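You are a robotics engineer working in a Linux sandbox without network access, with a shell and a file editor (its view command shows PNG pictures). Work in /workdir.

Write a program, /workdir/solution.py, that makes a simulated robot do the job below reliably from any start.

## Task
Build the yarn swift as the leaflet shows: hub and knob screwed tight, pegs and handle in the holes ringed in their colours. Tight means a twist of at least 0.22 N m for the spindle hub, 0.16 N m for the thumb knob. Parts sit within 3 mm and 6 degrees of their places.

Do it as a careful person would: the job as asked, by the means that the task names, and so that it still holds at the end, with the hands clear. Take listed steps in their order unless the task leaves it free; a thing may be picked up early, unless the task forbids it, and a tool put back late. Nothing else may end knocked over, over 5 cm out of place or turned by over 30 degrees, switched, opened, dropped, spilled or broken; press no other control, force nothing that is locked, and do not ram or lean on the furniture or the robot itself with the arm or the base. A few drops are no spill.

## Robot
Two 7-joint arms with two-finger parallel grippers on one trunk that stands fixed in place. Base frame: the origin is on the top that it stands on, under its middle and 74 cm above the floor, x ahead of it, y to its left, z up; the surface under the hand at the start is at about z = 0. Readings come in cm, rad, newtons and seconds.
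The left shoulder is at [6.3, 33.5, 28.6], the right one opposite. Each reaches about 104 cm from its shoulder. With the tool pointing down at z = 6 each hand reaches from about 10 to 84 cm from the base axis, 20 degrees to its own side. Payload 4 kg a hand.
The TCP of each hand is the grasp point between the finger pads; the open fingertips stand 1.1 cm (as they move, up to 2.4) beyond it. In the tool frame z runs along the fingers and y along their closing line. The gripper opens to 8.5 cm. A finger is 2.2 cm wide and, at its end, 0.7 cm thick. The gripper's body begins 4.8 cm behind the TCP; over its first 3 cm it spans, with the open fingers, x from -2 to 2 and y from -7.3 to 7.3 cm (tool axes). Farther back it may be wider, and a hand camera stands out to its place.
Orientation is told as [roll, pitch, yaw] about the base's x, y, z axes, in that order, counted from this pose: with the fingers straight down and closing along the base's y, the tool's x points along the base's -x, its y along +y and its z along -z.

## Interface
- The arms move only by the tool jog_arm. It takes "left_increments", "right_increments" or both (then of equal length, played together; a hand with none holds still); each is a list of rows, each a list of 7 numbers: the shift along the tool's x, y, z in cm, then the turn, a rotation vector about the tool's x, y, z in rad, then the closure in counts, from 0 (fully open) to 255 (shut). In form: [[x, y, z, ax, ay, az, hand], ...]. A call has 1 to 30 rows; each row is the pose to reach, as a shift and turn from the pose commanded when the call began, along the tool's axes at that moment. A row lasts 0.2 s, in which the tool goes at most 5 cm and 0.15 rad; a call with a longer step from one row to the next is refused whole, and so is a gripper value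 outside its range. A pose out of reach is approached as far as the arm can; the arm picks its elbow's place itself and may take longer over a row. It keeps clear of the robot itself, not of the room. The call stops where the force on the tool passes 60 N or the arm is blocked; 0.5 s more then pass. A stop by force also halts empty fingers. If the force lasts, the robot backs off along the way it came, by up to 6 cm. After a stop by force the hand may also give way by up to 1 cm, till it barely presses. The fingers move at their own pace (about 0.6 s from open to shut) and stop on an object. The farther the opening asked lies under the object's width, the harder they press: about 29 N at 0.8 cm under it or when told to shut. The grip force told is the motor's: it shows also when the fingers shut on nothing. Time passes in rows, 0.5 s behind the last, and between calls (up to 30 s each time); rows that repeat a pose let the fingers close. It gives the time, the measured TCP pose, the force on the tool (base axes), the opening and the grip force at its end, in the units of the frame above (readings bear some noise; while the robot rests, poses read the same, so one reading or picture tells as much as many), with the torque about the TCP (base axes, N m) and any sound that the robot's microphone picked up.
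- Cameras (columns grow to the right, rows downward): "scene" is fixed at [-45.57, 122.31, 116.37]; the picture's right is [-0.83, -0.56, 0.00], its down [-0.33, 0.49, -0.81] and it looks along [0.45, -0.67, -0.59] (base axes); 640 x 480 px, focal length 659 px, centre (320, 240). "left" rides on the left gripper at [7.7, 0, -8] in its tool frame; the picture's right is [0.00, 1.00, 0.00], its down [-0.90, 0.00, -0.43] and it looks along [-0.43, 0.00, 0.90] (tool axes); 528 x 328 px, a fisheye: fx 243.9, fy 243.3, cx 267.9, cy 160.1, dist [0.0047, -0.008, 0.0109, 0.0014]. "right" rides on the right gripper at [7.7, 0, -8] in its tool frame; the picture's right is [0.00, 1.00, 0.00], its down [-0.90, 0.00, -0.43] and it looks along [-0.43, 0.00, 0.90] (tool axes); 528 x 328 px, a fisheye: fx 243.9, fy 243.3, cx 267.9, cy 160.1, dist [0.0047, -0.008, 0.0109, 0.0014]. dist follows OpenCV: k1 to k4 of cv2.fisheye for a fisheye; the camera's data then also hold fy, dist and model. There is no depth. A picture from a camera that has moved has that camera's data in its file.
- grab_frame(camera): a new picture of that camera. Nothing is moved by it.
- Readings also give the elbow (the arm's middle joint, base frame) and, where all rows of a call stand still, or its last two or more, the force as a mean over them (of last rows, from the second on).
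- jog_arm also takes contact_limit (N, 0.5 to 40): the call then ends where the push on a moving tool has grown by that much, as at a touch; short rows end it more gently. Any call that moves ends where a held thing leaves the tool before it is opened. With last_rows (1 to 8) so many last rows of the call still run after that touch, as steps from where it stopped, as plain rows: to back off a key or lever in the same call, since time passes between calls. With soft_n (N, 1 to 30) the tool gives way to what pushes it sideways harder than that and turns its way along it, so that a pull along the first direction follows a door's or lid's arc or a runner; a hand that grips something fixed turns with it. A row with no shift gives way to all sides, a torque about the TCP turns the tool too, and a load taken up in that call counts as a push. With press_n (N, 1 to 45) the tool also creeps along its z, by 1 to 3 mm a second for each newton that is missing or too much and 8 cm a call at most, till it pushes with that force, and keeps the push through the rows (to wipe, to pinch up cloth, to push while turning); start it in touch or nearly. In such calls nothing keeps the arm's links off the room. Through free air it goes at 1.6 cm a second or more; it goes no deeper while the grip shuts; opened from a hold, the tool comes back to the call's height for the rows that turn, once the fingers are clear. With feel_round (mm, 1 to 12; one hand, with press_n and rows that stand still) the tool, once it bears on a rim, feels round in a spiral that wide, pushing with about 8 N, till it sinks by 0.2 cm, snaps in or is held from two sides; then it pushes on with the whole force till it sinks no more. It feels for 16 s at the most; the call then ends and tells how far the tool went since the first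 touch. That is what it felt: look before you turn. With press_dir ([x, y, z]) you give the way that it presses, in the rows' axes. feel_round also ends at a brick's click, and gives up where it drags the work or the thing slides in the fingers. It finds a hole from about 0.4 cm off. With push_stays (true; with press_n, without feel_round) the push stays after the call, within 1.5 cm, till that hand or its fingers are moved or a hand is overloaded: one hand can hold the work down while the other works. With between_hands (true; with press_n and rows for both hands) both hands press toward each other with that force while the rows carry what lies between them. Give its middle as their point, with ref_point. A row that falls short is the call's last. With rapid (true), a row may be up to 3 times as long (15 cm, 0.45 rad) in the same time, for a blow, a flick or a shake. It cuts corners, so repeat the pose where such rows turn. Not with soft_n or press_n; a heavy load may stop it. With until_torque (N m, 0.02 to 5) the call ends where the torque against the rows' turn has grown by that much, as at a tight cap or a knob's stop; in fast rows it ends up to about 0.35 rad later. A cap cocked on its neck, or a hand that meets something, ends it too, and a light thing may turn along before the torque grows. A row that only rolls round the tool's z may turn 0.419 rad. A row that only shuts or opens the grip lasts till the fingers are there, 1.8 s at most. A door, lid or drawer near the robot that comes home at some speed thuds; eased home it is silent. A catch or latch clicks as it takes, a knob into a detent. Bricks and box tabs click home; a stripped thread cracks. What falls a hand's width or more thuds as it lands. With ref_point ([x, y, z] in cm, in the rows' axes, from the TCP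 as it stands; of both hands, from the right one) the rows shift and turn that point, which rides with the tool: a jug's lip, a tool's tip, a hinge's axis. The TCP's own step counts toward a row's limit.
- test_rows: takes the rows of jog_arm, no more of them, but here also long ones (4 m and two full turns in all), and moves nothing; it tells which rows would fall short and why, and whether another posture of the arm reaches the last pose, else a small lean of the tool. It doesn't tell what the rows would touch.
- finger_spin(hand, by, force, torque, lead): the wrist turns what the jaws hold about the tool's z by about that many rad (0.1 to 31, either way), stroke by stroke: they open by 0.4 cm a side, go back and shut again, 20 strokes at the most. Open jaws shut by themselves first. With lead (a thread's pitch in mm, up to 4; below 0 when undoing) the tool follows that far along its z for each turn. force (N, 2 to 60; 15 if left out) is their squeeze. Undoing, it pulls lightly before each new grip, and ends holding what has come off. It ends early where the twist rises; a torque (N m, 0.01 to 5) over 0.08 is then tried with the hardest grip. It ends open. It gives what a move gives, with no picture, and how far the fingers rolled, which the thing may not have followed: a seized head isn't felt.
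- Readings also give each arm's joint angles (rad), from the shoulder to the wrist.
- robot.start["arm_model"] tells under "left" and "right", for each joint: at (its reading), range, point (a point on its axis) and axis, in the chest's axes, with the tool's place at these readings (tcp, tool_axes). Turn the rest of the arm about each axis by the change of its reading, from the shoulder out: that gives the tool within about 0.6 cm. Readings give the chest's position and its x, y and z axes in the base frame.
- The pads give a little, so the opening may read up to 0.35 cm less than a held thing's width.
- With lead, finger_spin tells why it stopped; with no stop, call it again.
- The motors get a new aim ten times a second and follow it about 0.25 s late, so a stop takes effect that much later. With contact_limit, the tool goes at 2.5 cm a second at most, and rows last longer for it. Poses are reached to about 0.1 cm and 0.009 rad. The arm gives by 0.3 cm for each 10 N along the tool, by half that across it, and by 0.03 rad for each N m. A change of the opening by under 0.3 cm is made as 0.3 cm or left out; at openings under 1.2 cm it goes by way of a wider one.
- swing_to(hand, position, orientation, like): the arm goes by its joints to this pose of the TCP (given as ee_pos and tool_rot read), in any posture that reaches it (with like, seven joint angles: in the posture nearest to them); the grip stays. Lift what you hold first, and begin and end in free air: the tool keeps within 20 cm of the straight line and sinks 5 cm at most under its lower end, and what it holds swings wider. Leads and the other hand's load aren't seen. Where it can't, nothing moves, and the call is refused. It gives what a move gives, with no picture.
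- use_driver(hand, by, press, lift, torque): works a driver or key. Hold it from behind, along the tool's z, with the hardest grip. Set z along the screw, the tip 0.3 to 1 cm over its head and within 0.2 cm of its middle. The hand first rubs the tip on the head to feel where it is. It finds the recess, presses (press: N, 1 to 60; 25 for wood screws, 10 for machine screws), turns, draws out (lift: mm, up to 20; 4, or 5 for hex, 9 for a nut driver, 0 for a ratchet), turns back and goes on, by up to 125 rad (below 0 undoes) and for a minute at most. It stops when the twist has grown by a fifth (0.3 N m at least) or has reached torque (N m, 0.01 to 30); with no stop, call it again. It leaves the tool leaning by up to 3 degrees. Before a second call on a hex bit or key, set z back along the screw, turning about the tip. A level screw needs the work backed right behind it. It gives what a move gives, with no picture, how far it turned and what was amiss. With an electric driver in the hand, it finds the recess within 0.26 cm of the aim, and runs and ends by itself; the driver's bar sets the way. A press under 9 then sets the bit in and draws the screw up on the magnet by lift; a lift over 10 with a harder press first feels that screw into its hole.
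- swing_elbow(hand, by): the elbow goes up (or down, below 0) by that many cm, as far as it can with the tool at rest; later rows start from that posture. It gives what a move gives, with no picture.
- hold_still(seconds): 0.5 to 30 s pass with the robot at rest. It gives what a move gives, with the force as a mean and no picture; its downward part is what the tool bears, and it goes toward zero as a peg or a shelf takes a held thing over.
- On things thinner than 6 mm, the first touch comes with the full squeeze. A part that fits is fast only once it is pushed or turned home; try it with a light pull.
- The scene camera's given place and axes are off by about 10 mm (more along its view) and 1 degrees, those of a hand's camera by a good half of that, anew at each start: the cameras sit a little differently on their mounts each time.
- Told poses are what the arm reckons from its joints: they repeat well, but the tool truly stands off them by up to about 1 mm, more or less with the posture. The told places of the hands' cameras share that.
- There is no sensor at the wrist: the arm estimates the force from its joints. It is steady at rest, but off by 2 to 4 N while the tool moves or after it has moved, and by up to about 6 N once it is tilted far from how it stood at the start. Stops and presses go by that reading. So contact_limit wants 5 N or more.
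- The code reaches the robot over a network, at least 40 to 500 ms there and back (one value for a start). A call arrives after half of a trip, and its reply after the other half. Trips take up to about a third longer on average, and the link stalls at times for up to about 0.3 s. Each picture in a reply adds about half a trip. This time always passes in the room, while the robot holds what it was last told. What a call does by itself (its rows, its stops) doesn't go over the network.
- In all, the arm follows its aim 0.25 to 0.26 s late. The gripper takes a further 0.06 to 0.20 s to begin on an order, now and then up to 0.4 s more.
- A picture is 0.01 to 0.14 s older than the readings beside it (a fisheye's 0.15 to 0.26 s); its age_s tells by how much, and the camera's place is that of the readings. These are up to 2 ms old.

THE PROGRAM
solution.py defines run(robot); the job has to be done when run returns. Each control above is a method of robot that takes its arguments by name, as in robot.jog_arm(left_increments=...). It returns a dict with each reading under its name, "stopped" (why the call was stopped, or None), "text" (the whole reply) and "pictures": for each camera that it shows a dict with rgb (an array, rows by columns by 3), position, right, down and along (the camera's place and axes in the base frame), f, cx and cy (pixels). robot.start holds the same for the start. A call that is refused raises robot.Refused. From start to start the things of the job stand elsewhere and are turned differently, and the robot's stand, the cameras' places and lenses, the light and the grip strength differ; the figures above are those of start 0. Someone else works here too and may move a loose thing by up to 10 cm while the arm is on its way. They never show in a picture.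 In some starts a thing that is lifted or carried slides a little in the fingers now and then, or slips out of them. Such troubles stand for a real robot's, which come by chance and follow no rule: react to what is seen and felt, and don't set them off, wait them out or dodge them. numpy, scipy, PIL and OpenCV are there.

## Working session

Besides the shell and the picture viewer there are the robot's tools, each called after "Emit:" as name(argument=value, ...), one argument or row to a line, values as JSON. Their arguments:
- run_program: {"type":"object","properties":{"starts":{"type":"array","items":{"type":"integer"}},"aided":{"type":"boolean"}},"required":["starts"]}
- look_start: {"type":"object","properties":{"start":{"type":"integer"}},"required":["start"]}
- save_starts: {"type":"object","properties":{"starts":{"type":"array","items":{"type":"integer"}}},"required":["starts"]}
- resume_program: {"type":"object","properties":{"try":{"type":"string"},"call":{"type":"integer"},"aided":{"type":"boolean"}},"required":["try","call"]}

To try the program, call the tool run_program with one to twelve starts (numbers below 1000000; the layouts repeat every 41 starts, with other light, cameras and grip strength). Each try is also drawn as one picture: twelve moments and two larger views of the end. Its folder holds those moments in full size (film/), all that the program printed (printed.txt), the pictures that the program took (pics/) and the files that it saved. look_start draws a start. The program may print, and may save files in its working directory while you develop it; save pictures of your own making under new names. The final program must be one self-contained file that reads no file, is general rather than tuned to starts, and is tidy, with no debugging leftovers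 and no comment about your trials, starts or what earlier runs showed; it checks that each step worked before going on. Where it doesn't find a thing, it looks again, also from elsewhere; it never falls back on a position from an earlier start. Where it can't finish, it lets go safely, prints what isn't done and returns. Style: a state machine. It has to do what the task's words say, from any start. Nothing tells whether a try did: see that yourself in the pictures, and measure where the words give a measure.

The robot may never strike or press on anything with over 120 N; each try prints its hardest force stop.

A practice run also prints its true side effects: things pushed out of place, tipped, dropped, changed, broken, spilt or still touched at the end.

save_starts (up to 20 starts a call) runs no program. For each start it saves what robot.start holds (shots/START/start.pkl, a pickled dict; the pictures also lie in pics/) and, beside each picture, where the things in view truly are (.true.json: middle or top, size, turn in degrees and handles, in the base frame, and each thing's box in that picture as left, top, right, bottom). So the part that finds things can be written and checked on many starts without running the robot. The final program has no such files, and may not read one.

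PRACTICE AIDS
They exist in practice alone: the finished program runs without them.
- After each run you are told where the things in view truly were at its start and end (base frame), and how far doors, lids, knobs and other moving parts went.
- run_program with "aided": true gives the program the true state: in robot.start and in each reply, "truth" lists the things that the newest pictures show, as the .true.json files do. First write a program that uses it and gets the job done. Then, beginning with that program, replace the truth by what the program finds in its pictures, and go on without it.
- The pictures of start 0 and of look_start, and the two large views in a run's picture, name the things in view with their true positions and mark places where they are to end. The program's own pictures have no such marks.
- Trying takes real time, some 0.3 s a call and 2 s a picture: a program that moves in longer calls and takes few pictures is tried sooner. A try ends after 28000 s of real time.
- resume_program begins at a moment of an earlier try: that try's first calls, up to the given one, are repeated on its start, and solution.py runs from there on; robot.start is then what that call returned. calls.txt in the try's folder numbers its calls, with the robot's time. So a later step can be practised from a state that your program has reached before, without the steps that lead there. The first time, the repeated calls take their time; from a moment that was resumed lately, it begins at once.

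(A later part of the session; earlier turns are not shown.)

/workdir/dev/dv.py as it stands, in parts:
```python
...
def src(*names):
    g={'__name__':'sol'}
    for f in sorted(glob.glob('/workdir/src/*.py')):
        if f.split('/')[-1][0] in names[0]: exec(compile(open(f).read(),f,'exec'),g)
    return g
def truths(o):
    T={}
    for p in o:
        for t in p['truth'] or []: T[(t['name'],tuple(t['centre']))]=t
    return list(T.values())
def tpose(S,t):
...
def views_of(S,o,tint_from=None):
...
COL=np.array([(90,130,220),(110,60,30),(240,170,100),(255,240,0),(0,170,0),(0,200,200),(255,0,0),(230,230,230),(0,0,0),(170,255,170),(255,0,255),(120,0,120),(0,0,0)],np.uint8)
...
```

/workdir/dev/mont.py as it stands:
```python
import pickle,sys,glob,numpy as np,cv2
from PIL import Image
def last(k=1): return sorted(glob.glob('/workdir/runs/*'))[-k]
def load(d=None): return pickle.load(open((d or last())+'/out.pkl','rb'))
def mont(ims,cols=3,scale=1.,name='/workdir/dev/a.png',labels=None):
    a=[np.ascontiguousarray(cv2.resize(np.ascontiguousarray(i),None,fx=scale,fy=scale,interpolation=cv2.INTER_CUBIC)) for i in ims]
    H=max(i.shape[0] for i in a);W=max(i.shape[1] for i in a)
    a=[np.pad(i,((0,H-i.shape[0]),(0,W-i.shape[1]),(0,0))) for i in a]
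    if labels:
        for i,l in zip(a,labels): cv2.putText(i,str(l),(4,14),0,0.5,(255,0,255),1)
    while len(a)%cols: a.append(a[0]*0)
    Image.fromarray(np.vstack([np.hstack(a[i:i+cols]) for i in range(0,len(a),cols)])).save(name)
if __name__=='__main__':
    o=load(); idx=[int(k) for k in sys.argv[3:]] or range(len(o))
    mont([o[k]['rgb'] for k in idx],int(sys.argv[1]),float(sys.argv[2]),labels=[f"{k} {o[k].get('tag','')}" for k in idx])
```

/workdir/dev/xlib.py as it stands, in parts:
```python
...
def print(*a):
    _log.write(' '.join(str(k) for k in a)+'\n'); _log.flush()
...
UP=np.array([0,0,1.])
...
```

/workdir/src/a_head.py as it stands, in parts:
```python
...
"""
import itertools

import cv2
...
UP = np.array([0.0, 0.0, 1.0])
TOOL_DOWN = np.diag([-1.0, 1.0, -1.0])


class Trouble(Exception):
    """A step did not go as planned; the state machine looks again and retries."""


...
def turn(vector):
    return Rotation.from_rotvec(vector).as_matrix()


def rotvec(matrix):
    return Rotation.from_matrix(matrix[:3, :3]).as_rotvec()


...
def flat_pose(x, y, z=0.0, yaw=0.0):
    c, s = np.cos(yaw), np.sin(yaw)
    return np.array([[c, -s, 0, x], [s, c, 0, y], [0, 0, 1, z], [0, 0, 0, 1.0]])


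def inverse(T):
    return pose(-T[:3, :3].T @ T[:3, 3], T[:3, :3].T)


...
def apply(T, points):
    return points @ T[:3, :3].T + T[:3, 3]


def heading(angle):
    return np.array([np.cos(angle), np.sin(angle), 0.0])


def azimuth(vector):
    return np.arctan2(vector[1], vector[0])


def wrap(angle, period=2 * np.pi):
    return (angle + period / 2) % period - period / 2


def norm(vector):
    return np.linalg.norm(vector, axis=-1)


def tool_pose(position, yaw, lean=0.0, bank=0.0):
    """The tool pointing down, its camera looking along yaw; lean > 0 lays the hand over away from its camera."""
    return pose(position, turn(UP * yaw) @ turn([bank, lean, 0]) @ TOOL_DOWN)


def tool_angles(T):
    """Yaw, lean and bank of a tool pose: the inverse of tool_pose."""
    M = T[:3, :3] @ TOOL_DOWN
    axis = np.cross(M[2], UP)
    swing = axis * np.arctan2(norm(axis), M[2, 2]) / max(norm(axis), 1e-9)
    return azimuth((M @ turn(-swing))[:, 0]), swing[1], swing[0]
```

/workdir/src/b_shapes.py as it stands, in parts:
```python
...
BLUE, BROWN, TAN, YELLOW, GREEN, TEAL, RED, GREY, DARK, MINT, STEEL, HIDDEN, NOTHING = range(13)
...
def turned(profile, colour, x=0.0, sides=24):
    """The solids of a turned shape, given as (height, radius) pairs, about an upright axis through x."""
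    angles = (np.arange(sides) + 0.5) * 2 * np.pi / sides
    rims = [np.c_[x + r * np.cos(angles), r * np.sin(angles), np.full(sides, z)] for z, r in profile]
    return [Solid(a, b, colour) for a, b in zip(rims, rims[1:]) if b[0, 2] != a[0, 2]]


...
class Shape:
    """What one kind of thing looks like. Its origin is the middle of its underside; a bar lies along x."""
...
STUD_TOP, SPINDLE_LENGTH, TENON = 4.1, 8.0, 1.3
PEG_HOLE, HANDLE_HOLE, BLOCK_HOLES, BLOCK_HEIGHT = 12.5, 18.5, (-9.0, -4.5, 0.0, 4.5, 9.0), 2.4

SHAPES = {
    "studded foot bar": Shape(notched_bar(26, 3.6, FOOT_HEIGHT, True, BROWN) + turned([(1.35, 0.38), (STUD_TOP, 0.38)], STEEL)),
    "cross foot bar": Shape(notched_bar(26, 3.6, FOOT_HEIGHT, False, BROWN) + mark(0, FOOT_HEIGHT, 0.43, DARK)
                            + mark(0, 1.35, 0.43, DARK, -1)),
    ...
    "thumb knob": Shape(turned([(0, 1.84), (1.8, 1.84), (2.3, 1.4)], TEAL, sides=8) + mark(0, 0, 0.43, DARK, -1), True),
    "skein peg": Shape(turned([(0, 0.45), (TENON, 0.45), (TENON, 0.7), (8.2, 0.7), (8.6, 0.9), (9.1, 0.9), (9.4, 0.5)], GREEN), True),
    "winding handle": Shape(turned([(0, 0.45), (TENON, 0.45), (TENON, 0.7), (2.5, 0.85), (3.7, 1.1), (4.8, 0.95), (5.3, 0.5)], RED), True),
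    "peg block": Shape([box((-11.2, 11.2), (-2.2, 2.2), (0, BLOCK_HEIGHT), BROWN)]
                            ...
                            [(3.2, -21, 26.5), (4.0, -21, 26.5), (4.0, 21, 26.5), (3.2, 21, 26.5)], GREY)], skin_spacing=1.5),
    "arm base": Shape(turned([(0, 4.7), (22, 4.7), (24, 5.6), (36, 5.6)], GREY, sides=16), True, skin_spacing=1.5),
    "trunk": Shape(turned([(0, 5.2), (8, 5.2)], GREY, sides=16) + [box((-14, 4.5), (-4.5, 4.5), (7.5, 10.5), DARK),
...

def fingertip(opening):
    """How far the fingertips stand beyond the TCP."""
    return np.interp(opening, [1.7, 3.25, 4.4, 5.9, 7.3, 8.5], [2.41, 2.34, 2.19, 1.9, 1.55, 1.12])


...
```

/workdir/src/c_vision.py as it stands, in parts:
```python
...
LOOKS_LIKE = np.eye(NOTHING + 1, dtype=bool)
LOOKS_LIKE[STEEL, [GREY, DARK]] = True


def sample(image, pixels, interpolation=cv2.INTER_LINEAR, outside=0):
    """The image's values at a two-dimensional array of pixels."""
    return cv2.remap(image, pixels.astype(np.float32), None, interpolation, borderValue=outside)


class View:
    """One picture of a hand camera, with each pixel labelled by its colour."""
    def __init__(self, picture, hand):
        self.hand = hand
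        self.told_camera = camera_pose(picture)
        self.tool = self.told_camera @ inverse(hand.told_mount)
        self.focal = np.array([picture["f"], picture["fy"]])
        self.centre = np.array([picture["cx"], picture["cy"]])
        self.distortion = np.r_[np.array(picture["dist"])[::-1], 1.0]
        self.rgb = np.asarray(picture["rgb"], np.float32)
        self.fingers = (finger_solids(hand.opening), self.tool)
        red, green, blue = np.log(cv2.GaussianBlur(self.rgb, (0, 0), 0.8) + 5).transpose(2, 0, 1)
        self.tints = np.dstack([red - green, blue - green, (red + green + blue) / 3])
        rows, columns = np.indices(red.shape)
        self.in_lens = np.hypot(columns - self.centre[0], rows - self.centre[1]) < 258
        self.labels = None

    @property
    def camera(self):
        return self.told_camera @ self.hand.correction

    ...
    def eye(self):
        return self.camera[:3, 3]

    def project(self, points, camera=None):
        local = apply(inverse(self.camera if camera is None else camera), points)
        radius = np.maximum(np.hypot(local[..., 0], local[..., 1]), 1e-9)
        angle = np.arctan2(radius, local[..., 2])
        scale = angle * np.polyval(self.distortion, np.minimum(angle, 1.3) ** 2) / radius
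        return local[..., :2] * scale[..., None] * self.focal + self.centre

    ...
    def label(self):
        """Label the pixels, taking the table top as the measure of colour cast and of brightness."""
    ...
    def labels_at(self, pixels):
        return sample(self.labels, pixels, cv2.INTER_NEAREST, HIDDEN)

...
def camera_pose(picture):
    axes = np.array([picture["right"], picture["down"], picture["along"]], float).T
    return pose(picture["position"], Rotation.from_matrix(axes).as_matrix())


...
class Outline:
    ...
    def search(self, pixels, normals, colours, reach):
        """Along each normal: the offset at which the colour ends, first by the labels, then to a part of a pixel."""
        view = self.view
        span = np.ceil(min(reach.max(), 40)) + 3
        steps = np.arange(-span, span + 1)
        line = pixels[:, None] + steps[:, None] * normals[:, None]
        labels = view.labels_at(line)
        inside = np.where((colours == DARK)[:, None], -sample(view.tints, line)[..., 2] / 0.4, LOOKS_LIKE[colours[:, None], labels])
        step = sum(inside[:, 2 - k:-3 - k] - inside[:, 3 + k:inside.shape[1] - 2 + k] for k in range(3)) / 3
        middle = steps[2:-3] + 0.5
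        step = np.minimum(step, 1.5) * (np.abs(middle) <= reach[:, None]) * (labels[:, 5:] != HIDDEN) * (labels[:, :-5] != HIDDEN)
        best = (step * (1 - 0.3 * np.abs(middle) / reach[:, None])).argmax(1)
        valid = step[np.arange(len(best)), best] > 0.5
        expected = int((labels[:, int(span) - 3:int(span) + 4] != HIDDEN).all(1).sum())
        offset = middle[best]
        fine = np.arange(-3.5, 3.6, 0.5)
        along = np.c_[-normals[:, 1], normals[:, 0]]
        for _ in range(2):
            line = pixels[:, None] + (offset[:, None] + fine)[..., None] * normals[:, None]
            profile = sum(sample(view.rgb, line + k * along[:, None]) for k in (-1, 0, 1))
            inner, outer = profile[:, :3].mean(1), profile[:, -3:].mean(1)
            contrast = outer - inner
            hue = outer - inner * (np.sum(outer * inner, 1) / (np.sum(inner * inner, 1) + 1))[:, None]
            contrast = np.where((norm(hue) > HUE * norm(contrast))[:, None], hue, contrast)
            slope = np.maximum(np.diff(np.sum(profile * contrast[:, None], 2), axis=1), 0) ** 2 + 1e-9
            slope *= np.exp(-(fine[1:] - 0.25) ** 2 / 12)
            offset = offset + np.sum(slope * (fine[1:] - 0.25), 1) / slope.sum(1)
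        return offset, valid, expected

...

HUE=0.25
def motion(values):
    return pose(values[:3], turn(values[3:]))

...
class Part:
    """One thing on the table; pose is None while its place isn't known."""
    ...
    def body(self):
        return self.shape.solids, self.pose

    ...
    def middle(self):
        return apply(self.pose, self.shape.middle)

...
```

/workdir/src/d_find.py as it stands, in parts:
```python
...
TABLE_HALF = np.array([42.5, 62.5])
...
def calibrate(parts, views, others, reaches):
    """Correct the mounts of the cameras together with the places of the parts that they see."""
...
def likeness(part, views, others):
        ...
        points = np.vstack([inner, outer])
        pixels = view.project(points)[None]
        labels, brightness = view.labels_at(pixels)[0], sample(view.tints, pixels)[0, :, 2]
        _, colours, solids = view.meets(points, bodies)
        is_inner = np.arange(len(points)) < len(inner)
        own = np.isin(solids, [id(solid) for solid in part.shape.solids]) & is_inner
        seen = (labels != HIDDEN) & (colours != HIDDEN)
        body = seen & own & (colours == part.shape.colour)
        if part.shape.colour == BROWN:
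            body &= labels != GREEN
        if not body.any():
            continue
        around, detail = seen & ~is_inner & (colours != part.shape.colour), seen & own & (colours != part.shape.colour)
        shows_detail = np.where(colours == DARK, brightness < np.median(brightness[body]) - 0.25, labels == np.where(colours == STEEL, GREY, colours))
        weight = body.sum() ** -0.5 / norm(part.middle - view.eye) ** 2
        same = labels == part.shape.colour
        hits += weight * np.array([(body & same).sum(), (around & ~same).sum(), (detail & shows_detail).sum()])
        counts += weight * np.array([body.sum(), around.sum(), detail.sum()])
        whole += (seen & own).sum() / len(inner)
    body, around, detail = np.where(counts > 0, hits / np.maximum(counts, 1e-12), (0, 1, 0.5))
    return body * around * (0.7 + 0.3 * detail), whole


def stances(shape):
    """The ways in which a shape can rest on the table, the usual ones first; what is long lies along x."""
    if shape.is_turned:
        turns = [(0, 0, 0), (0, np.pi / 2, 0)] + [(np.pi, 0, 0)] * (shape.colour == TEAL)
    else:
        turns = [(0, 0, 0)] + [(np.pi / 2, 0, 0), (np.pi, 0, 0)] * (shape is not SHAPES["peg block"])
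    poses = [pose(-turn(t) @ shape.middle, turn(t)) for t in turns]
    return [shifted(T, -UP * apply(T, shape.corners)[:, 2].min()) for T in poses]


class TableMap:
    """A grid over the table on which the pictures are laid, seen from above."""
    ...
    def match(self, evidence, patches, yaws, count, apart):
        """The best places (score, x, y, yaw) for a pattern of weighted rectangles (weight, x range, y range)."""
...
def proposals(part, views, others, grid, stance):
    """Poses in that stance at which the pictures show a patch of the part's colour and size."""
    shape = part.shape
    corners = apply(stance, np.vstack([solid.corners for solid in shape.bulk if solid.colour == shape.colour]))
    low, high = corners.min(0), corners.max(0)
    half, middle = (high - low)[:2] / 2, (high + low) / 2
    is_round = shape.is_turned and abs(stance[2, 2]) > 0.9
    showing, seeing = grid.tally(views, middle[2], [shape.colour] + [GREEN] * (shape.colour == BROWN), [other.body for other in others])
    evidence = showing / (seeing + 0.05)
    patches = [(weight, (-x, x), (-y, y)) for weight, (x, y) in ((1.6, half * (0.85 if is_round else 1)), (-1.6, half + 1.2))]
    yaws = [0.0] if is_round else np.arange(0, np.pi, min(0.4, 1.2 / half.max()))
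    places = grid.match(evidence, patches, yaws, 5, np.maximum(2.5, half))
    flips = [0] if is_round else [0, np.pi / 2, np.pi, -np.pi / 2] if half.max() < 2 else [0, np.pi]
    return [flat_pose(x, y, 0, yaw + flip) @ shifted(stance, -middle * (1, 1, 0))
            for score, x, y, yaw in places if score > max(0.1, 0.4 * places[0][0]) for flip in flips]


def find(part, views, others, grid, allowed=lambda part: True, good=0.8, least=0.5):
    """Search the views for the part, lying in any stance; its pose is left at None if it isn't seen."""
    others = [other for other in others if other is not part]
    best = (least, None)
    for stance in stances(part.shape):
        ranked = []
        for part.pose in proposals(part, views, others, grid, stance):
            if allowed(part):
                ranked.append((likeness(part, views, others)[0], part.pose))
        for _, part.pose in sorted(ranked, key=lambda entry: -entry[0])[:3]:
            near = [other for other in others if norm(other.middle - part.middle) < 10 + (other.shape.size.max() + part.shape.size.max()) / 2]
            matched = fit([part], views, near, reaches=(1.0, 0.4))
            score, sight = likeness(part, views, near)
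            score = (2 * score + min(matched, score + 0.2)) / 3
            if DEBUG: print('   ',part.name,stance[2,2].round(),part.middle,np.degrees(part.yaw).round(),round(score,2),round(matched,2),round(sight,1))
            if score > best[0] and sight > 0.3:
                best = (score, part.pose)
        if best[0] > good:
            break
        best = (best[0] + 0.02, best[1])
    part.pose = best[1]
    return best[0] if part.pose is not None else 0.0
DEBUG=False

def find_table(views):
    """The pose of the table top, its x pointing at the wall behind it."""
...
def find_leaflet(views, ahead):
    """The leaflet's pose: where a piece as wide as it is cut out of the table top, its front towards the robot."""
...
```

```bash
cd /workdir; cat dev/e11.py | cut -c1-250; for r in 011 014; do echo "## $r"; cut -c1-200 runs/${r}_start0/log.txt | head -36; done; python3 - <<'E'
import pickle
s=pickle.load(open('/workdir/shots/0/start.pkl','rb'))
for k,v in s['arm_model']['left'].items(): print(k,v)
E
```

```text
def settle(x,h,p):
    x.move(h,p,hold=2); e=np.array(p)-x.pose(h)[0]
    if np.abs(e[:2]).max()>.03: x.move(h,p,hold=2)
def run(robot):
    t0=time.time()
    x=X(robot); h='left'; x.g[h]=cnt(5.3); C=np.array([33,-1.5,0]); Y=-28
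    x.move(h,C+UP*18); turn_to(x,h,150); x.move(h,[35,35,25],TR(150))
    h='right'; x.move(h,[35,-45,25],TR(90)); x.move(h,[42.2,-30.8,18],TR(180)); x.grip(h,cnt(3)); tr(x,h,['peg','upper'])
    b=np.array([42.2,-30.8,0]); x.move(h,b+UP*15,TR(182)); x.move(h,b+UP*7.5,hold=1,contact_limit=8); x.show(h); x.pic(h); x.grip(h,255); x.show(h,'grip'); x.pic(h)
    x.move(h,b+UP*8.5,step=.3); x.show(h,'pull');x.move(h,b+UP*19); x.show(h); x.pic(h)
    c=np.array([28.6,-20.1,0]); g=c+12.5*dirv(-16)
    x.move(h,g+UP*19,step=2); settle(x,h,g+UP*9.1); tr(x,h,['skein']); x.move(h,g+UP*6.5,step=.2,contact_limit=5); x.show(h,'down')
    if x.pose(h)[0][2]>8.3: x.jog(h,[[0,0,0,0,0,0,255]]*5,press_n=6,feel_round=3); x.show(h,'feel')
    for f in (4,8,14,20):
        x.jog(h,[[0,0,0,0,0,0,255]]*6,press_n=f); x.show(h,'press')
    tr(x,h,['skein']); p=x.pose(h)[0]; x.move(h,p+UP*.6,step=.2); x.show(h,'pull'); tr(x,h,['skein','upper']); x.move(h,p,step=.2,contact_limit=10)
    x.grip(h,cnt(3)); x.move(h,p+UP*12); tr(x,h,['skein'])
    print('real',time.time()-t0)
    # handle, leaning grip
    b=np.array([17.9,-33,0]); R=TR(180,-28); g=b+UP*3.6-R[:,2]*1.0
    x.move(h,[28,-45,20],R); x.move(h,g+UP*12,R); x.grip(h,cnt(4.5)); x.pic(h); x.move(h,g-R[:,2]*4+UP,R); x.pic(h); x.move(h,g,R,hold=1); x.show(h); x.pic(h); x.grip(h,255); x.show(h,'grip'); x.move(h,g+UP*14); tr(x,h,['handle'])
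    d=g-b; b2=c+18.5*dirv(-16); R2=TR(180+70,-28); d=Rz(np.radians(70))@d
    x.move(h,b2+d+UP*14,R2,step=2); x.move(h,b2+d+UP*3.2,hold=2); tr(x,h,['handle']); x.move(h,b2+d+UP*.3,step=.2,contact_limit=5); x.show(h,'down'); tr(x,h,['handle'])
    dn=list(-R2[2])
    if x.pose(h)[0][2]-d[2]>1.9: x.jog(h,[[0,0,0,0,0,0,255]]*5,press_n=6,feel_round=3,press_dir=dn); x.show(h,'feel')
    for f in (6,14):
        x.jog(h,[[0,0,0,0,0,0,255]]*6,press_n=f,press_dir=dn); x.show(h,'press')
    tr(x,h,['handle']); x.grip(h,cnt(4.5)); p=x.pose(h)[0]; x.move(h,p+UP*18); tr(x,h,['handle'])
    b=np.array([24,-41.6,0]); x.move(h,[34,-45,20],TR(174)); x.grip(h,cnt(5.5))
    R=TR(174,-14); g=b+UP*0.6-R[:,2]*2.35
    x.move(h,g+UP*10,R); x.move(h,g,R,hold=1); x.grip(h,255); x.move(h,g+UP*2); x.move(h,g+UP*2+[8,-6,0]);  x.move(h,g-UP*.3+[8,-6,0],step=.2,contact_limit=5); x.grip(h,cnt(5.5)); x.move(h,g+UP*12+[8,-6,0]); tr(x,h,['knob'])
    t=x.find('thumb knob')[0]; b=np.array(t['centre'])*[1,1,0]
    x.move(h,b+UP*12,TR(t['yaw']+135+45)); x.move(h,b+UP*2.7,hold=1); x.pic(h); x.grip(h,255); x.show(h,'grip'); x.move(h,b+UP*17); x.move(h,C+UP*17,TR(340),step=2); tr(x,h,['knob','hub'])
    settle(x,h,C+UP*13.9); tr(x,h,['knob']); x.move(h,C+UP*11.5,step=.2,contact_limit=5); x.show(h); tr(x,h,['knob'])
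    x.jog(h,[[0,0,0,0,0,0,255]]*5,press_n=8,feel_round=2); x.show(h,'feel'); tr(x,h,['knob'])
    for s in range(14):
        r=roll(x,h,1.25*np.pi,step=.3,press_n=8,until_torque=0.15); x.show(h,'roll'); tr(x,h,['knob','stud'])
        if r['stopped']: break
        x.grip(h,cnt(5)); roll(x,h,-1.25*np.pi); x.grip(h,255); x.show(h,'grip')
    for k in range(14):
        roll(x,h,.06,step=.03,press_n=15); x.show(h,'roll')
        if k%2==0: tr(x,h,['knob','stud','hub'])
    print('real',time.time()-t0)
    x.save()
## 011
grip t=411.3 left p=[50.92, 36.39, 2.47] r=[0.002, -0.003, 1.567] F=[-1.2, 1.3, -1.5] T=[-0.22, -0.2, 0.09] w=3.07 gf=28.7 q7=1.906
STOPPED t=415.8 left p=[36.73, 6.21, 17.95] r=[-0.003, 0.0, 1.993] F=[1.1, 1.1, 0.3] T=[-0.11, 0.25, -0.04] w=0.0 gf=21.1 q7=0.571
      ['stopped in row 9 (left hand): the held thing left the tool']
   T bearing ring [42.7, 16.4, 0.4] 20.0 180 [0.0, 0.8] {}
   T bearing ring [17.7, 36.9, 0.4] 12.0 0 [0.0, 0.8] {}
   T spindle hub [33.0, -1.5, 6.7] -175.0 0 [2.7, 10.7] {}
down t=420.1 left p=[33.07, -1.43, 13.08] r=[-0.002, 0.002, 1.991] F=[-0.5, -0.8, 0.9] T=[0.05, -0.01, -0.05] w=0.0 gf=21.2 q7=0.4
      ['stopped in row 4 (left hand): contact']
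feel t=437.4 left p=[33.42, -1.24, 13.05] r=[0.002, 0.004, 1.991] F=[-2.4, 1.0, 5.3] T=[-0.19, 0.0, -0.09] w=0.0 gf=21.1 q7=0.405
      ['the left tool went since the first touch: [0.35, 0.19, 0.0]']
   T bearing ring [42.7, 16.4, 0.4] 20.0 180 [0.0, 0.8] {}
   T bearing ring [17.7, 36.9, 0.4] 12.0 0 [0.0, 0.8] {}
   T spindle hub [33.0, -1.5, 6.7] -175.0 0 [2.7, 10.7] {}
   T bearing ring [42.7, 16.4, 0.4] 20.0 180 [0.0, 0.8] {}
   T bearing ring [17.7, 36.9, 0.4] 12.0 0 [0.0, 0.8] {}
grip t=449.2 left p=[32.25, 29.7, 2.73] r=[-0.003, -0.002, 3.122] F=[0.7, 1.8, 0.6] T=[-0.17, 0.06, -0.06] w=2.99 gf=28.8 q7=0.557
   T lower arm [35.7, 29.5, 15.4] 179.0 0 [14.3, 16.5] {}
   T lower arm [32.9, -1.4, 12.3] 152.0 0 [11.0, 13.5] {}
   T spindle hub [33.0, -1.5, 6.7] -175.0 0 [2.7, 10.7] {}
down t=461.5 left p=[29.93, 0.18, 9.01] r=[0.002, 0.004, 2.655] F=[-1.3, 1.2, -1.9] T=[-0.18, -0.28, 0.1] w=2.99 gf=28.8 q7=-0.175
   T lower arm [33.0, -1.5, 7.4] 152.0 0 [6.2, 8.6] {}
   T spindle hub [33.0, -1.5, 6.7] -175.0 0 [2.7, 10.7] {}
   T lower arm [33.0, -1.5, 6.8] 152.0 0 [5.7, 7.9] {}
grip t=481.5 right p=[25.3, -19.1, 2.72] r=[0.002, 0.0, 2.864] F=[0.4, -0.6, 0.7] T=[0.01, -0.15, 0.03] w=2.99 gf=28.3 q7=-0.553
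   T upper arm [28.5, -20.1, 15.4] -16.0 0 [14.2, 16.5] {}
   T lower arm [33.0, -1.5, 6.8] 152.0 0 [5.7, 7.9] {}
   T upper arm [33.1, -1.4, 12.3] -118.0 0 [11.1, 13.4] {}
down t=492.9 right p=[34.63, 1.62, 11.22] r=[-0.004, -0.003, 1.077] F=[1.3, 0.0, -1.2] T=[0.03, 0.19, 0.27] w=2.99 gf=28.8 q7=-2.597
      ['stopped in row 11 (right hand): contact']
feel t=499.3 right p=[34.57, 1.52, 8.41] r=[0.005, 0.012, 1.084] F=[0.0, -1.5, -1.8] T=[0.11, -0.08, -0.14] w=2.99 gf=29.1 q7=-2.562
      ['the right tool went since the first touch: [-0.07, -0.1, -2.78]', 'stopped in row 5 (right hand): it sank and bears again, or is held from two sides']
   T lower arm [33.0, -1.5, 6.8] 152.0 0 [5.7, 7.9] {}
   T upper arm [32.9, -1.5, 6.8] -118.0 1 [5.4, 8.3] {}
   T lower arm [33.0, -1.5, 6.8] 152.0 0 [5.7, 7.9] {}
   T upper arm [33.0, -1.5, 6.8] -118.0 0 [5.6, 8.0] {}
## 014
   T upper arm [28.6, -20.1, 1.1] -16.0 0 [0.0, 2.2] {}
   T skein peg [28.7, -31.2, 5.8] 2.0 0 [1.1, 10.5] {}
   T skein peg [33.2, -31.1, 5.8] 2.0 0 [1.1, 10.5] {}
   T skein peg [37.7, -30.9, 5.8] 2.0 0 [1.1, 10.5] {}
   T skein peg [42.2, -30.8, 5.8] 2.0 0 [1.1, 10.5] {}
   T peg block [33.2, -31.1, 1.2] -88.0 0 [0.0, 2.4] {}
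 t=418.9 right p=[42.23, -30.81, 7.5] r=[-0.007, 0.002, -3.109] F=[0.4, 0.1, 0.5] T=[-0.07, 0.11, 0.15] w=2.99 gf=0.0 q7=0.232
grip t=421.0 right p=[42.23, -30.81, 7.5] r=[-0.005, 0.002, -3.109] F=[0.6, -0.2, 0.7] T=[-0.06, 0.17, 0.15] w=1.4 gf=29.0 q7=0.23
pull t=423.3 right p=[42.2, -30.81, 8.55] r=[-0.005, 0.002, -3.109] F=[-0.3, 0.1, -0.7] T=[-0.02, -0.13, -0.2] w=1.4 gf=29.2 q7=0.22
 t=424.9 right p=[42.21, -30.76, 18.97] r=[-0.004, 0.0, -3.109] F=[1.5, -0.2, -0.4] T=[-0.12, 0.13, 0.03] w=1.4 gf=28.3 q7=0.101
   T skein peg [28.7, -31.2, 5.8] 2.0 0 [1.1, 10.5] {}
   T skein peg [33.2, -31.1, 5.8] 2.0 0 [1.1, 10.5] {}
   T skein peg [37.7, -30.9, 5.8] 2.0 0 [1.1, 10.5] {}
   T skein peg [40.6, -23.5, 7.4] 2.0 0 [2.7, 12.1] {}
down t=432.9 right p=[40.59, -23.57, 7.27] r=[-0.004, 0.0, -3.109] F=[-1.0, -0.9, 1.5] T=[0.09, 0.1, 0.08] w=1.4 gf=28.9 q7=0.005
      ['stopped in row 11 (right hand): contact']
press t=435.0 right p=[40.62, -23.55, 7.26] r=[-0.004, 0.0, -3.109] F=[-1.4, -0.6, 3.7] T=[0.04, 0.08, 0.07] w=1.4 gf=28.5 q7=0.005
press t=437.1 right p=[40.64, -23.54, 7.24] r=[-0.004, 0.0, -3.109] F=[-2.3, -1.1, 8.3] T=[0.02, 0.11, 0.08] w=1.43 gf=28.2 q7=0.005
press t=439.2 right p=[40.66, -23.56, 7.13] r=[-0.004, 0.003, -3.109] F=[-2.8, -0.4, 15.2] T=[-0.05, 0.17, 0.1] w=1.4 gf=28.8 q7=0.009
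press t=441.4 right p=[40.75, -23.55, 7.02] r=[-0.004, 0.005, -3.108] F=[-2.3, -2.4, 18.9] T=[-0.1, 0.18, 0.1] w=1.4 gf=28.5 q7=0.007
   T skein peg [28.7, -31.2, 5.8] 2.0 0 [1.1, 10.5] {}
   T skein peg [33.2, -31.1, 5.8] 2.0 0 [1.1, 10.5] {}
   T skein peg [37.7, -30.9, 5.8] 2.0 0 [1.1, 10.5] {}
   T skein peg [40.7, -23.5, 5.6] 1.0 1 [0.9, 10.3] {}
pull t=443.4 right p=[40.75, -23.55, 7.02] r=[-0.005, 0.004, -3.108] F=[-0.1, -0.5, 4.6] T=[0.13, 0.02, 0.15] w=1.4 gf=28.8 q7=0.01
   T upper arm [28.6, -20.1, 1.1] -16.0 0 [0.0, 2.2] {}
   T skein peg [28.7, -31.2, 5.8] 2.0 0 [1.1, 10.5] {}
   T skein peg [33.2, -31.1, 5.8] 2.0 0 [1.1, 10.5] {}
   T skein peg [37.7, -30.9, 5.8] 2.0 0 [1.1, 10.5] {}
   T skein peg [40.7, -23.5, 5.6] 1.0 1 [0.9, 10.3] {}
   T skein peg [28.7, -31.2, 5.8] 2.0 0 [1.1, 10.5] {}
   T skein peg [33.2, -31.1, 5.8] 2.0 0 [1.1, 10.5] {}
   T skein peg [37.7, -30.9, 5.8] 2.0 0 [1.1, 10.5] {}
   T skein peg [40.6, -23.5, 5.6] 1.0 0 [0.9, 10.3] {}
real 71.7199547290802
 t=459.2 right p=[18.39, -32.98, 4.5] r=[0.004, -0.48, -3.141] F=[0.1, -0.9, 1.0] T=[0.14, -0.07, -0.07] w=4.45 gf=0.0 q7=0.276
at [0.52465, 0.72222, -0.20857, 0.81332, 0.13683, 1.61617, 2.46563]
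range [[-3.05433, 3.05433], [-2.19911, 2.19911], [-3.05433, 3.05433], [0.03491, 2.53073], [-3.05433, 3.05433], [-2.04204, 2.04204], [-3.05433, 3.05433]]
point [[6.0, 33.0, -12.83], [6.27, 33.47, 0.0], [18.62, 27.05, 15.79], [30.26, 19.6, 31.66], [46.11, 6.08, 32.7], [54.35, -0.55, 33.19], [54.34, -0.58, 16.44]]
axis [[0.0, 0.0, -1.0], [0.5009, 0.8655, 0.0], [0.5721, -0.3311, 0.7504], [0.6245, 0.7689, -0.1369], [0.7794, -0.6249, 0.0457], [0.6256, 0.7802, -0.0006], [-0.0001, -0.0008, -1.0]]
slides [False, False, False, False, False, False, False]
tcp [54.34, -0.59, 2.24]
tool_axes [[-1.0, -0.0001, 0.0001], [-0.0001, 1.0, -0.0008], [-0.0001, -0.0008, -1.0]]
```

```bash
cd /workdir; python3 - <<'E'
import re
p='src/c_vision.py'; s=open(p).read()
s=s.replace("HUE * norm(contrast)","0.25 * norm(contrast)").replace("\nHUE=0.25\n","\n\n")
s=s.replace("LOOKS_LIKE[STEEL, [GREY, DARK]] = True\n","LOOKS_LIKE[STEEL, [GREY, DARK]] = True\n")
open(p,'w').write(s)
p='src/d_find.py'; s=open(p).read()
s=s.replace("\nDEBUG=False\n","\n\n")
s=s.replace("            if DEBUG: print('   ',part.name,stance[2,2].round(),part.middle,np.degrees(part.yaw).round(),round(score,2),round(matched,2),round(sight,1))\n",
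"            trace('   ', part.name, stance[2, 2].round(), part.middle, np.degrees(part.yaw).round(), round(score, 2), round(matched, 2), round(sight, 1))  # dev\n")
open(p,'w').write(s)
p='src/a_head.py'; s=open(p).read()
s=s.replace("import itertools\n","import heapq\nimport itertools\nfrom typing import NamedTuple\n")
s=s.replace("TOOL_DOWN = np.diag([-1.0, 1.0, -1.0])\n","""TOOL_DOWN = np.diag([-1.0, 1.0, -1.0])
np.set_printoptions(precision=2, suppress=True, linewidth=200)  # dev
DEV = {"log": None, "trace": False, "t": 0, "pics": [], "truth": None}  # dev
def note(*a): print(f"{DEV['t']:6.1f}", *[round(float(k), 2) if isinstance(k, (float, np.floating)) else k for k in a], file=DEV["log"], flush=True)  # dev
def trace(*a): DEV["trace"] and note(*a)  # dev
""")
open(p,'w').write(s)
E
cat > dev/t7.py <<'E'
from dv import *
S=src('abcd'); globals().update({k:v for k,v in S.items() if not k.startswith('__')})
ims=[]
for d in sorted(glob.glob('/workdir/runs/017*'))[:8]:
    o=load(d); T=[tpose(S,t) for t in truths(o)]
    V,H=views_of(S,o); V=V[2:]
    P=[Part(n,p) for n,p in T]
    calibrate([p for p in P if 'arm' in p.name or 'foot' in p.name],V,P,(1.5,.8,.4,.3))
    hub=[p for p in P if 'hub' in p.name][0]
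    vs=sorted([v for v in V if v.labels_at(v.project(hub.middle[None])[None])[0,0]==TAN],key=lambda v:norm(v.eye-hub.middle))[:2]
    for v in vs:
        c=v.project(hub.middle).astype(int)
        for im in (v.rgb.astype(np.uint8),COL[v.labels]):
            im=np.pad(im,((30,30),(30,30),(0,0))); ims.append(cv2.resize(im[c[1]:c[1]+60,c[0]:c[0]+60],None,fx=3,fy=3,interpolation=cv2.INTER_NEAREST))
mont(ims,8)
E
cd dev; python3 t7.py
```

```text
(no output)
```

View /workdir/dev/a.png

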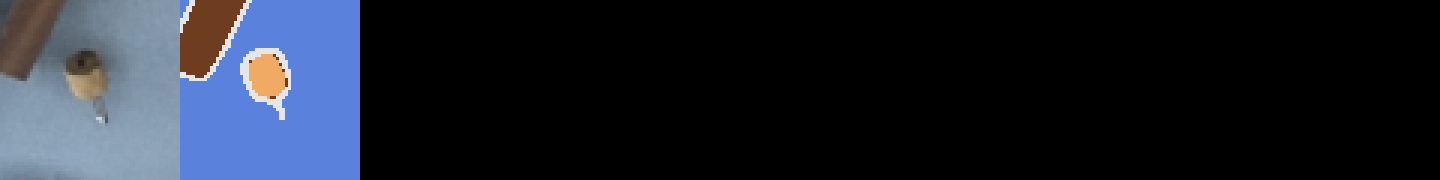

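```bash
cd /workdir/dev; sed -i 's/v.labels_at(v.project(hub.middle\[None\])/v.labels_at(v.project(apply(hub.pose,UP*1.5)[None])/' t7.py; python3 t7.py
```

```text
Traceback (most recent call last):
  File "/workdir/dev/t7.py", line 14, in <module>
    im=np.pad(im,((30,30),(30,30),(0,0))); ims.append(cv2.resize(im[c[1]:c[1]+60,c[0]:c[0]+60],None,fx=3,fy=3,interpolation=cv2.INTER_NEAREST))
                                                      ~~~~~~~~~~^^^^^^^^^^^^^^^^^^^^^^^^^^^^^^^^^^^^^^^^^^^^^^^^^^^^^^^^^^^^^^^^^^^^^^^^^^^^^^
cv2.error: OpenCV(4.12.0) /io/opencv/modules/imgproc/src/resize.cpp:4208: error: (-215:Assertion failed) !ssize.empty() in function 'resize'
```

View /workdir/dev/a.png

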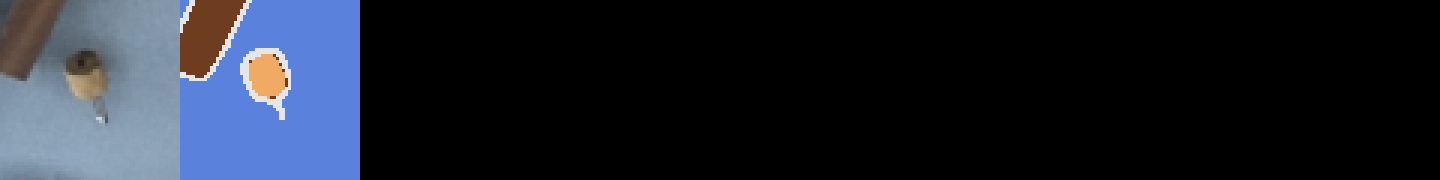

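```bash
cd /workdir/dev; sed -i 's/c=v.project(hub.middle).astype(int)/c=np.clip(v.project(hub.middle).astype(int),0,(527,327))/' t7.py; python3 t7.py
```

```text
(no output)
```

View /workdir/dev/a.png

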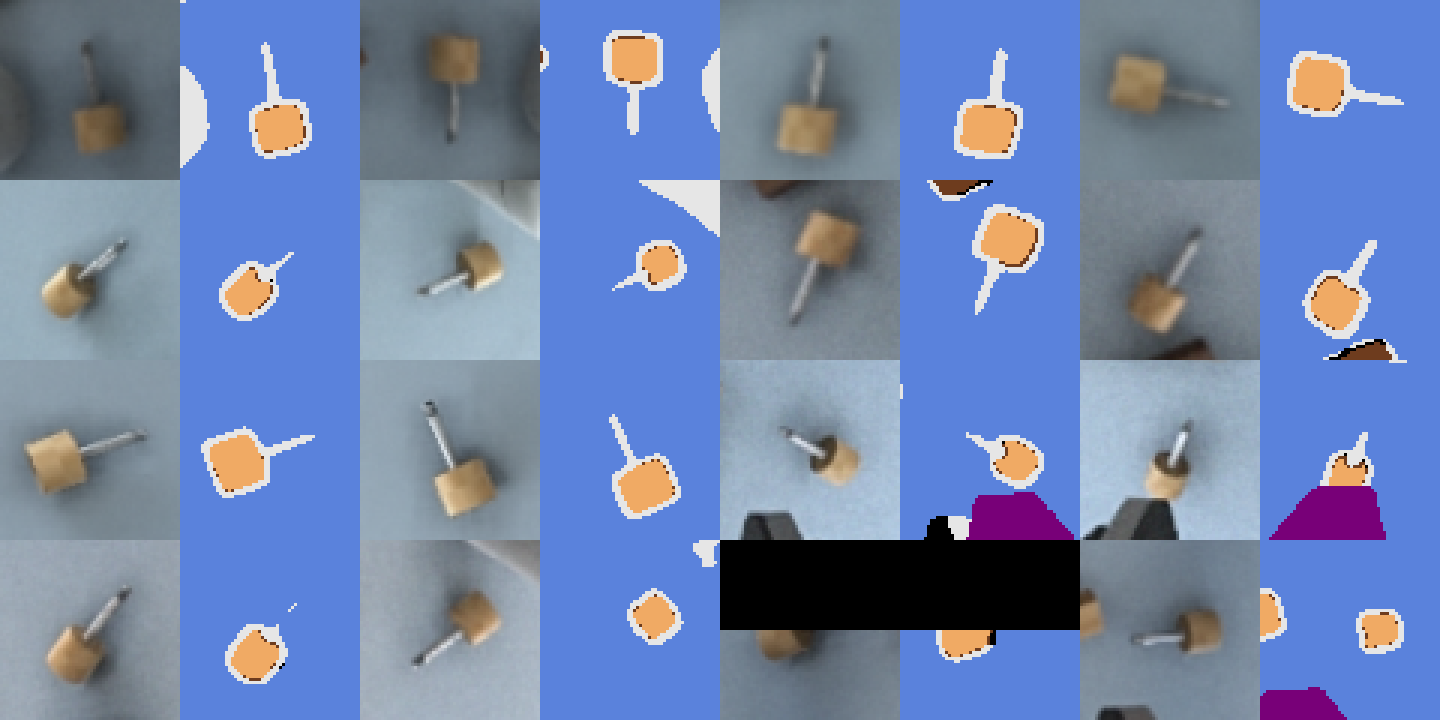

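```bash
cd /workdir; python3 - <<'E'
p='src/b_shapes.py'; s=open(p).read()
s=s.replace('''SHAPES = {
''','''PEG_PROFILE = np.array([(0, 0.45), (TENON, 0.45), (TENON, 0.7), (8.2, 0.7), (8.6, 0.9), (9.1, 0.9), (9.4, 0.5)])

SHAPES = {
''').replace('''Shape(turned([(0, 0.45), (TENON, 0.45), (TENON, 0.7), (8.2, 0.7), (8.6, 0.9), (9.1, 0.9), (9.4, 0.5)], GREEN), True)''','''Shape(turned(PEG_PROFILE, GREEN), True)''').replace("9.0), 2.4\n\nPEG_PROFILE","9.0), 2.4\nPEG_PROFILE")
s=s.replace('''def fingertip(opening):''','''def filled_block(holes):
    """The peg block and the pegs that stand in it, as one shape."""
    pegs = [solid for x in holes for solid in turned(PEG_PROFILE + (BLOCK_HEIGHT - TENON, 0), GREEN, x, sides=12)]
    return Shape(SHAPES["peg block"].solids + pegs, skin_spacing=1.5)


def fingertip(opening):''')
open(p,'w').write(s)
p='src/c_vision.py'; s=open(p).read()
s=s.replace('''        self.labels = None
''','''        self.contrast = cv2.GaussianBlur(np.abs(self.tints[..., 2] - cv2.GaussianBlur(self.tints[..., 2], (0, 0), 2.0)), (0, 0), 1.0)
        self.labels = None
''')
open(p,'w').write(s)
p='src/d_find.py'; s=open(p).read()
s=s.replace('''        if part.shape.colour == BROWN:
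            body &= labels != GREEN
''','')
s=s.replace('''        shows_detail = np.where(colours == DARK, brightness < np.median(brightness[body]) - 0.25, labels == np.where(colours == STEEL, GREY, colours))
        weight = body.sum() ** -0.5 / norm(part.middle - view.eye) ** 2
        same = labels == part.shape.colour
''','''        same = labels == part.shape.colour
        shows_detail = np.select([colours == DARK, colours == STEEL, colours == RED],
                                 [brightness < np.median(brightness[body]) - 0.25,
                                  (labels == GREY) | ~same & (sample(view.contrast, pixels)[0] > 0.03), ~same], labels == colours)
        weight = body.sum() ** -0.5 / norm(part.middle - view.eye) ** 2
''')
s=s.replace('''[(0, 0, 0)] + [(np.pi / 2, 0, 0), (np.pi, 0, 0)] * (shape is not SHAPES["peg block"])''','''[(0, 0, 0)] + [(np.pi / 2, 0, 0), (np.pi, 0, 0)] * (shape.size[1] < 4)''')
s=s.replace('''    flips = [0] if is_round else [0, np.pi / 2, np.pi, -np.pi / 2] if half.max() < 2 else [0, np.pi]
''','''    flips = [0] if is_round else deg(np.arange(0, 360, 15)) if half.max() < 2 else [0, np.pi]
''')
s=s.replace("places = grid.match(evidence, patches, yaws, 5, np.maximum(2.5, half))","places = grid.match(evidence, patches, yaws, 5 if is_round or half.max() > 2 else 2, np.maximum(2.5, half))")
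open(p,'w').write(s)
E
cat > src/e_hand.py <<'E'

# ---------------------------------------------------------------- the hands

WRIST, UPPER_LINK, FOREARM = 30.95, 42.1, 31.4
TWIST_LOW, TWIST_HIGH = deg(45), deg(315)
FULL_OPENING, SHUT = 8.6, 255
ROW_SHIFT, ROW_TURN, ROWS = 4.0, 0.14, 30


def densify(poses, shift=ROW_SHIFT, angle=ROW_TURN):
    """The path after its first pose, in steps no longer than a row may be."""
    steps = []
    for a, b in zip(poses, poses[1:]):
        way, spin = b[:3, 3] - a[:3, 3], rotvec(inverse(a) @ b)
        count = int(max(norm(way) / shift, norm(spin) / angle)) + 1
        steps += [pose(a[:3, 3] + way * k / count, a[:3, :3] @ turn(spin * k / count)) for k in range(1, count + 1)]
    return steps


class Hand:
    """One arm with its gripper and its camera."""

    def __init__(self, robot, side, readings):
        self.robot, self.side, self.readings = robot, side, readings
        self.sign = 1 if side == "left" else -1
        self.base = np.array([*robot.start["arm_model"][side]["point"][0][:2], 0.0])
        self.shoulder = self.base + UP * robot.start["chest position"][2]
        self.closure = 0
        self.load, self.hold = None, None
        self.told_mount = inverse(self.pose) @ camera_pose(robot.start["pictures"][side])
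        self.correction, self.table_tint = np.eye(4), None

    def reading(self, name):
        return np.array(self.readings[f"{self.side}_{name}"])

    @property
    def pose(self):
        return pose(self.reading("ee_pos"), Rotation.from_euler("xyz", self.reading("tool_rot")).as_matrix() @ TOOL_DOWN)

    @property
    def opening(self):
        return float(self.reading("width"))

    def look(self):
        picture = self.robot.grab_frame(camera=self.side)
        DEV["truth"] = picture.get("truth"); DEV["pics"].append({**picture["pictures"][self.side], "hand": self.side, "truth": DEV["truth"], "st": {k: v for k, v in self.readings.items() if k not in ("pictures", "arm_model", "truth")}, "t": DEV["t"]})  # dev
        view = View(picture["pictures"][self.side], self)
        return view if self.table_tint is None else view.label()

    # The arm's own coordinates of a tool pose: azimuth and radius about its base, height, twist, lean and bank.
    # The twist is the yaw counted from the azimuth; the last joint limits it to less than a full turn.

    def coordinates(self, T):
        yaw, lean, bank = tool_angles(T)
        out = T[:3, 3] - self.base
        return np.array([azimuth(out), norm(out[:2]), out[2], (yaw - azimuth(out)) % (2 * np.pi), lean, bank])

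    def place_of(self, coordinates):
        direction, radius, height, twist, lean, bank = coordinates
        return tool_pose(self.base + heading(direction) * radius + UP * height, direction + twist, lean, bank)

    @property
    def here(self):
        """The present coordinates, the twist unwrapped as the last joint stands."""
        coordinates = self.coordinates(self.pose)
        twist = np.pi - self.sign * self.reading("joint angles")[6]
        coordinates[3] = twist + wrap(coordinates[3] - twist)
        return coordinates

    def strain(self, T):
        """How awkward a pose is for the arm with its elbow up; infinite out of reach."""
        out = T[:3, 3] - WRIST * T[:3, 2] - self.shoulder
        distance, radius, direction = norm(out), norm(out[:2]), azimuth(out)
        if not 24.5 < distance < 72 or radius < 18 or T[2, 2] > -0.45:
            return np.inf
        dip = np.arctan2(out[2], radius) - np.arccos((FOREARM ** 2 + distance ** 2 - UPPER_LINK ** 2) / (2 * FOREARM * distance))
        forward, side = heading(direction), heading(direction + np.pi / 2)
        forearm, under = forward * np.cos(dip) + UP * np.sin(dip), forward * np.sin(dip) - UP * np.cos(dip)
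        bend = np.arccos(np.clip(forearm @ T[:3, 2], -1, 1))
        roll = np.arctan2(side @ T[:3, 2], max(under @ T[:3, 2], 0.1))
        hinge = side * np.cos(roll) - under * np.sin(roll)
        twist = np.arctan2(hinge @ T[:3, 0], hinge @ T[:3, 1]) % (2 * np.pi)
        from_middle = max(abs(twist - np.pi), abs(self.coordinates(T)[3] - np.pi))
        if bend > deg(110) or abs(roll) > deg(72) or from_middle > deg(152):
            return np.inf
        excess = [(distance - 64) / 5, (31 - distance) / 4, (from_middle - deg(110)) / deg(25), (abs(roll) - deg(25)) / deg(35)]
        return float(np.sum(np.maximum(excess, 0) ** 2))

    def rows(self, poses):
        rows, start, last = [], inverse(self.pose), np.zeros(3)
        for T in poses:
            spin = rotvec(start @ T)
            last = min(spin, spin * (1 - 2 * np.pi / max(norm(spin), 1e-9)), key=lambda option: norm(option - last))
            rows.append([*map(float, (start @ T)[:3, 3]), *map(float, last), self.closure])
        return rows

    def reaches(self, poses):
        """Whether the robot finds the whole path in reach."""
        picks = np.unique(np.linspace(0, len(poses) - 1, ROWS).round().astype(int))
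        try:
            text = self.robot.test_rows(**{f"{self.side}_increments": self.rows([poses[k] for k in picks])})["text"]
        except self.robot.Refused as refusal:
            note("test_rows refused", refusal)  # dev
            return False
        if "every row is in reach" not in text: note("test_rows", text[:300])  # dev
        return "every row is in reach" in text

    def jog(self, rows, **options):
        return jog({self: rows}, **options)

    def follow(self, poses, shift=ROW_SHIFT, angle=ROW_TURN):
        """Move through free air, and come to rest."""
        follow({self: densify([self.pose, *poses], shift, angle)})

    def probe(self, T, force, shift=0.3):
        """Move to the pose, but stop at a touch; returns how far the tool stands above it."""
        for first in range(3):
            poses = densify([self.pose, T], shift)
            if self.jog(self.rows(poses[:ROWS]), contact_limit=force) or len(poses) <= ROWS:
                break
        return self.pose[2, 3] - T[2, 3]

    def open(self, opening):
        """Set the opening, without moving the tool."""
        self.load = None
        closure = int(np.clip(round(SHUT * (1 - opening / FULL_OPENING)), 0, SHUT))
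        if closure != self.closure:
            self.closure = closure
            self.jog([[0] * 6 + [closure]])

    def grip(self, part, width):
        """Shut the fingers on the part, and check that they stop at its width."""
        self.closure = SHUT
        self.jog([[0] * 6 + [SHUT]])
        if not -0.45 < self.opening - width < 0.4:
            raise Trouble(f"the fingers found {self.opening:.1f} cm where the {part.name} is {width:.1f} cm wide")
        self.load, self.hold = part, inverse(self.pose) @ part.pose

    def carried(self):
        """Check that the load is still between the fingers, and update its pose."""
        if self.load and self.opening < 0.45:
            part, self.load = self.load, None
            part.pose, part.last_seen = None, self.pose[:3, 3]
            raise Trouble(f"the {part.name} slipped out of the fingers")
        if self.load:
            self.load.pose = self.pose @ self.hold


def jog(rows, **options):
    """One call of jog_arm, with rows for one hand or both; returns why it ended early, or None."""
    first = next(iter(rows))
    reply = first.robot.jog_arm(**{f"{hand.side}_increments": rows[hand] for hand in rows}, **options)
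    first.readings.update(reply)
    DEV["t"] = reply["time_s"]  # dev
    if reply["stopped"] or options.get("feel_round") or "out of reach" in reply["text"]: note("   |", [l.split("; the commanded")[0][:130] for l in reply["text"].split("\n") if not l.startswith(("time_s", "left_", "right_", "chest"))], "z", first.pose[2, 3], "F", first.reading("ft_force"))  # dev
    for hand in rows:
        hand.carried()
    return reply["stopped"] or ("out of reach" if "out of reach" in reply["text"] else None)


def follow(paths):
    """Play the hands' paths together, with two rows of rest at the end."""
    count = max(map(len, paths.values())) + 2
    for first in range(0, count, ROWS):
        picks = range(first, min(first + ROWS, count))
        stop = jog({hand: hand.rows([path[min(k, len(path) - 1)] for k in picks]) for hand, path in paths.items()})
        if stop:
            raise Trouble(f"the arm stopped short ({stop})")
E
cd dev; cat > t3.py <<'E'
from dv import *
S=src('abcd'); globals().update({k:v for k,v in S.items() if not k.startswith('__')})
S['DEV']['trace']=len(sys.argv)>1
def err(p,T):
    c=[(norm(Part(n,P).middle-apply(p.pose,SHAPES[p.name].middle)),Part(n,P)) for n,P in T if n==p.name]; e,q=min(c,key=lambda a:a[0])
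    a=np.degrees(wrap(azimuth(p.pose[:,2])-azimuth(q.pose[:,2]))) if not q.upright else 0 if p.shape.is_turned else np.degrees(wrap(p.yaw-q.yaw,np.pi if 'upper' not in p.name else 2*np.pi))
    return f"{e:.2f}"+(f"/{a:.0f}" if abs(a)>1 else '')+('' if p.upright==q.upright else ' STANCE')
for d in sorted(glob.glob('/workdir/runs/017*')):
    if len(sys.argv)>1 and d.split('start')[1] not in sys.argv[1:]: continue
    o=load(d); T=[tpose(S,t) for t in truths(o)]; t0=time.time()
    V,H=views_of(S,o); V=V[2:]
    tb,half=find_table(V),TABLE_HALF; lf=Part('leaflet',find_leaflet(V,azimuth(tb[:,0])))
    s=f"{d.split('start')[1]:>2} |"
    known=[Part('arm base',flat_pose(6,33)),Part('arm base',flat_pose(6,-33)),Part('trunk',np.eye(4)),lf]; grid=TableMap()
    def on(p):
        return (np.abs(apply(inverse(tb),p.middle)[:2])<half+1).all() and all(norm((k.cloud-p.middle)[:,:2]).min()>1.2 for k in known)
    for group,reach in((['upper arm','lower arm'],(1.5,.8,.4)),(['upper arm','lower arm','peg block','studded foot bar','cross foot bar'],(.6,.3)),(['spindle hub','thumb knob','winding handle','bearing ring','bearing ring'],None)):
        if len(group)==5 and 'upper' in group[0]: known=known[:4]; s=s[:s.index('|')]
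        for n in group:
            p=Part(n)
            if n=='peg block': p.shape=filled_block(BLOCK_HOLES[:4])
            sc=find(p,V,known,grid,on,good=.3 if len(group)==2 else .75,least=.3)
            if p.pose is not None: known.append(p)
            s+=f" {n[:4]} {sc:.2f}"
        if reach: calibrate([p for p in known[4:]],V,known,reach)
    print(s,f"{time.time()-t0:.1f}s"); print('     ',' '.join(f"{p.name[:4]} {err(p,T)}" for p in known[4:]))
E
python3 t3.py
```

```text
Traceback (most recent call last):
  File "/workdir/dev/t3.py", line 22, in <module>
    sc=find(p,V,known,grid,on,good=.3 if len(group)==2 else .75,least=.3)
  File "/workdir/src/d_find.py", line 141, in find
    for stance in stances(part.shape):
                  ~~~~~~~^^^^^^^^^^^^
  File "/workdir/src/d_find.py", line 74, in stances
    turns = [(0, 0, 0)] + [(np.pi / 2, 0, 0), (np.pi, 0, 0)] * (shape.size[1] < 4)
                          ~~~~~~~~~~~~~~~~~~~~~~~~~~~~~~~~~~~^~~~~~~~~~~~~~~~~~~~~
TypeError: can't multiply sequence by non-int of type 'numpy.bool'
```

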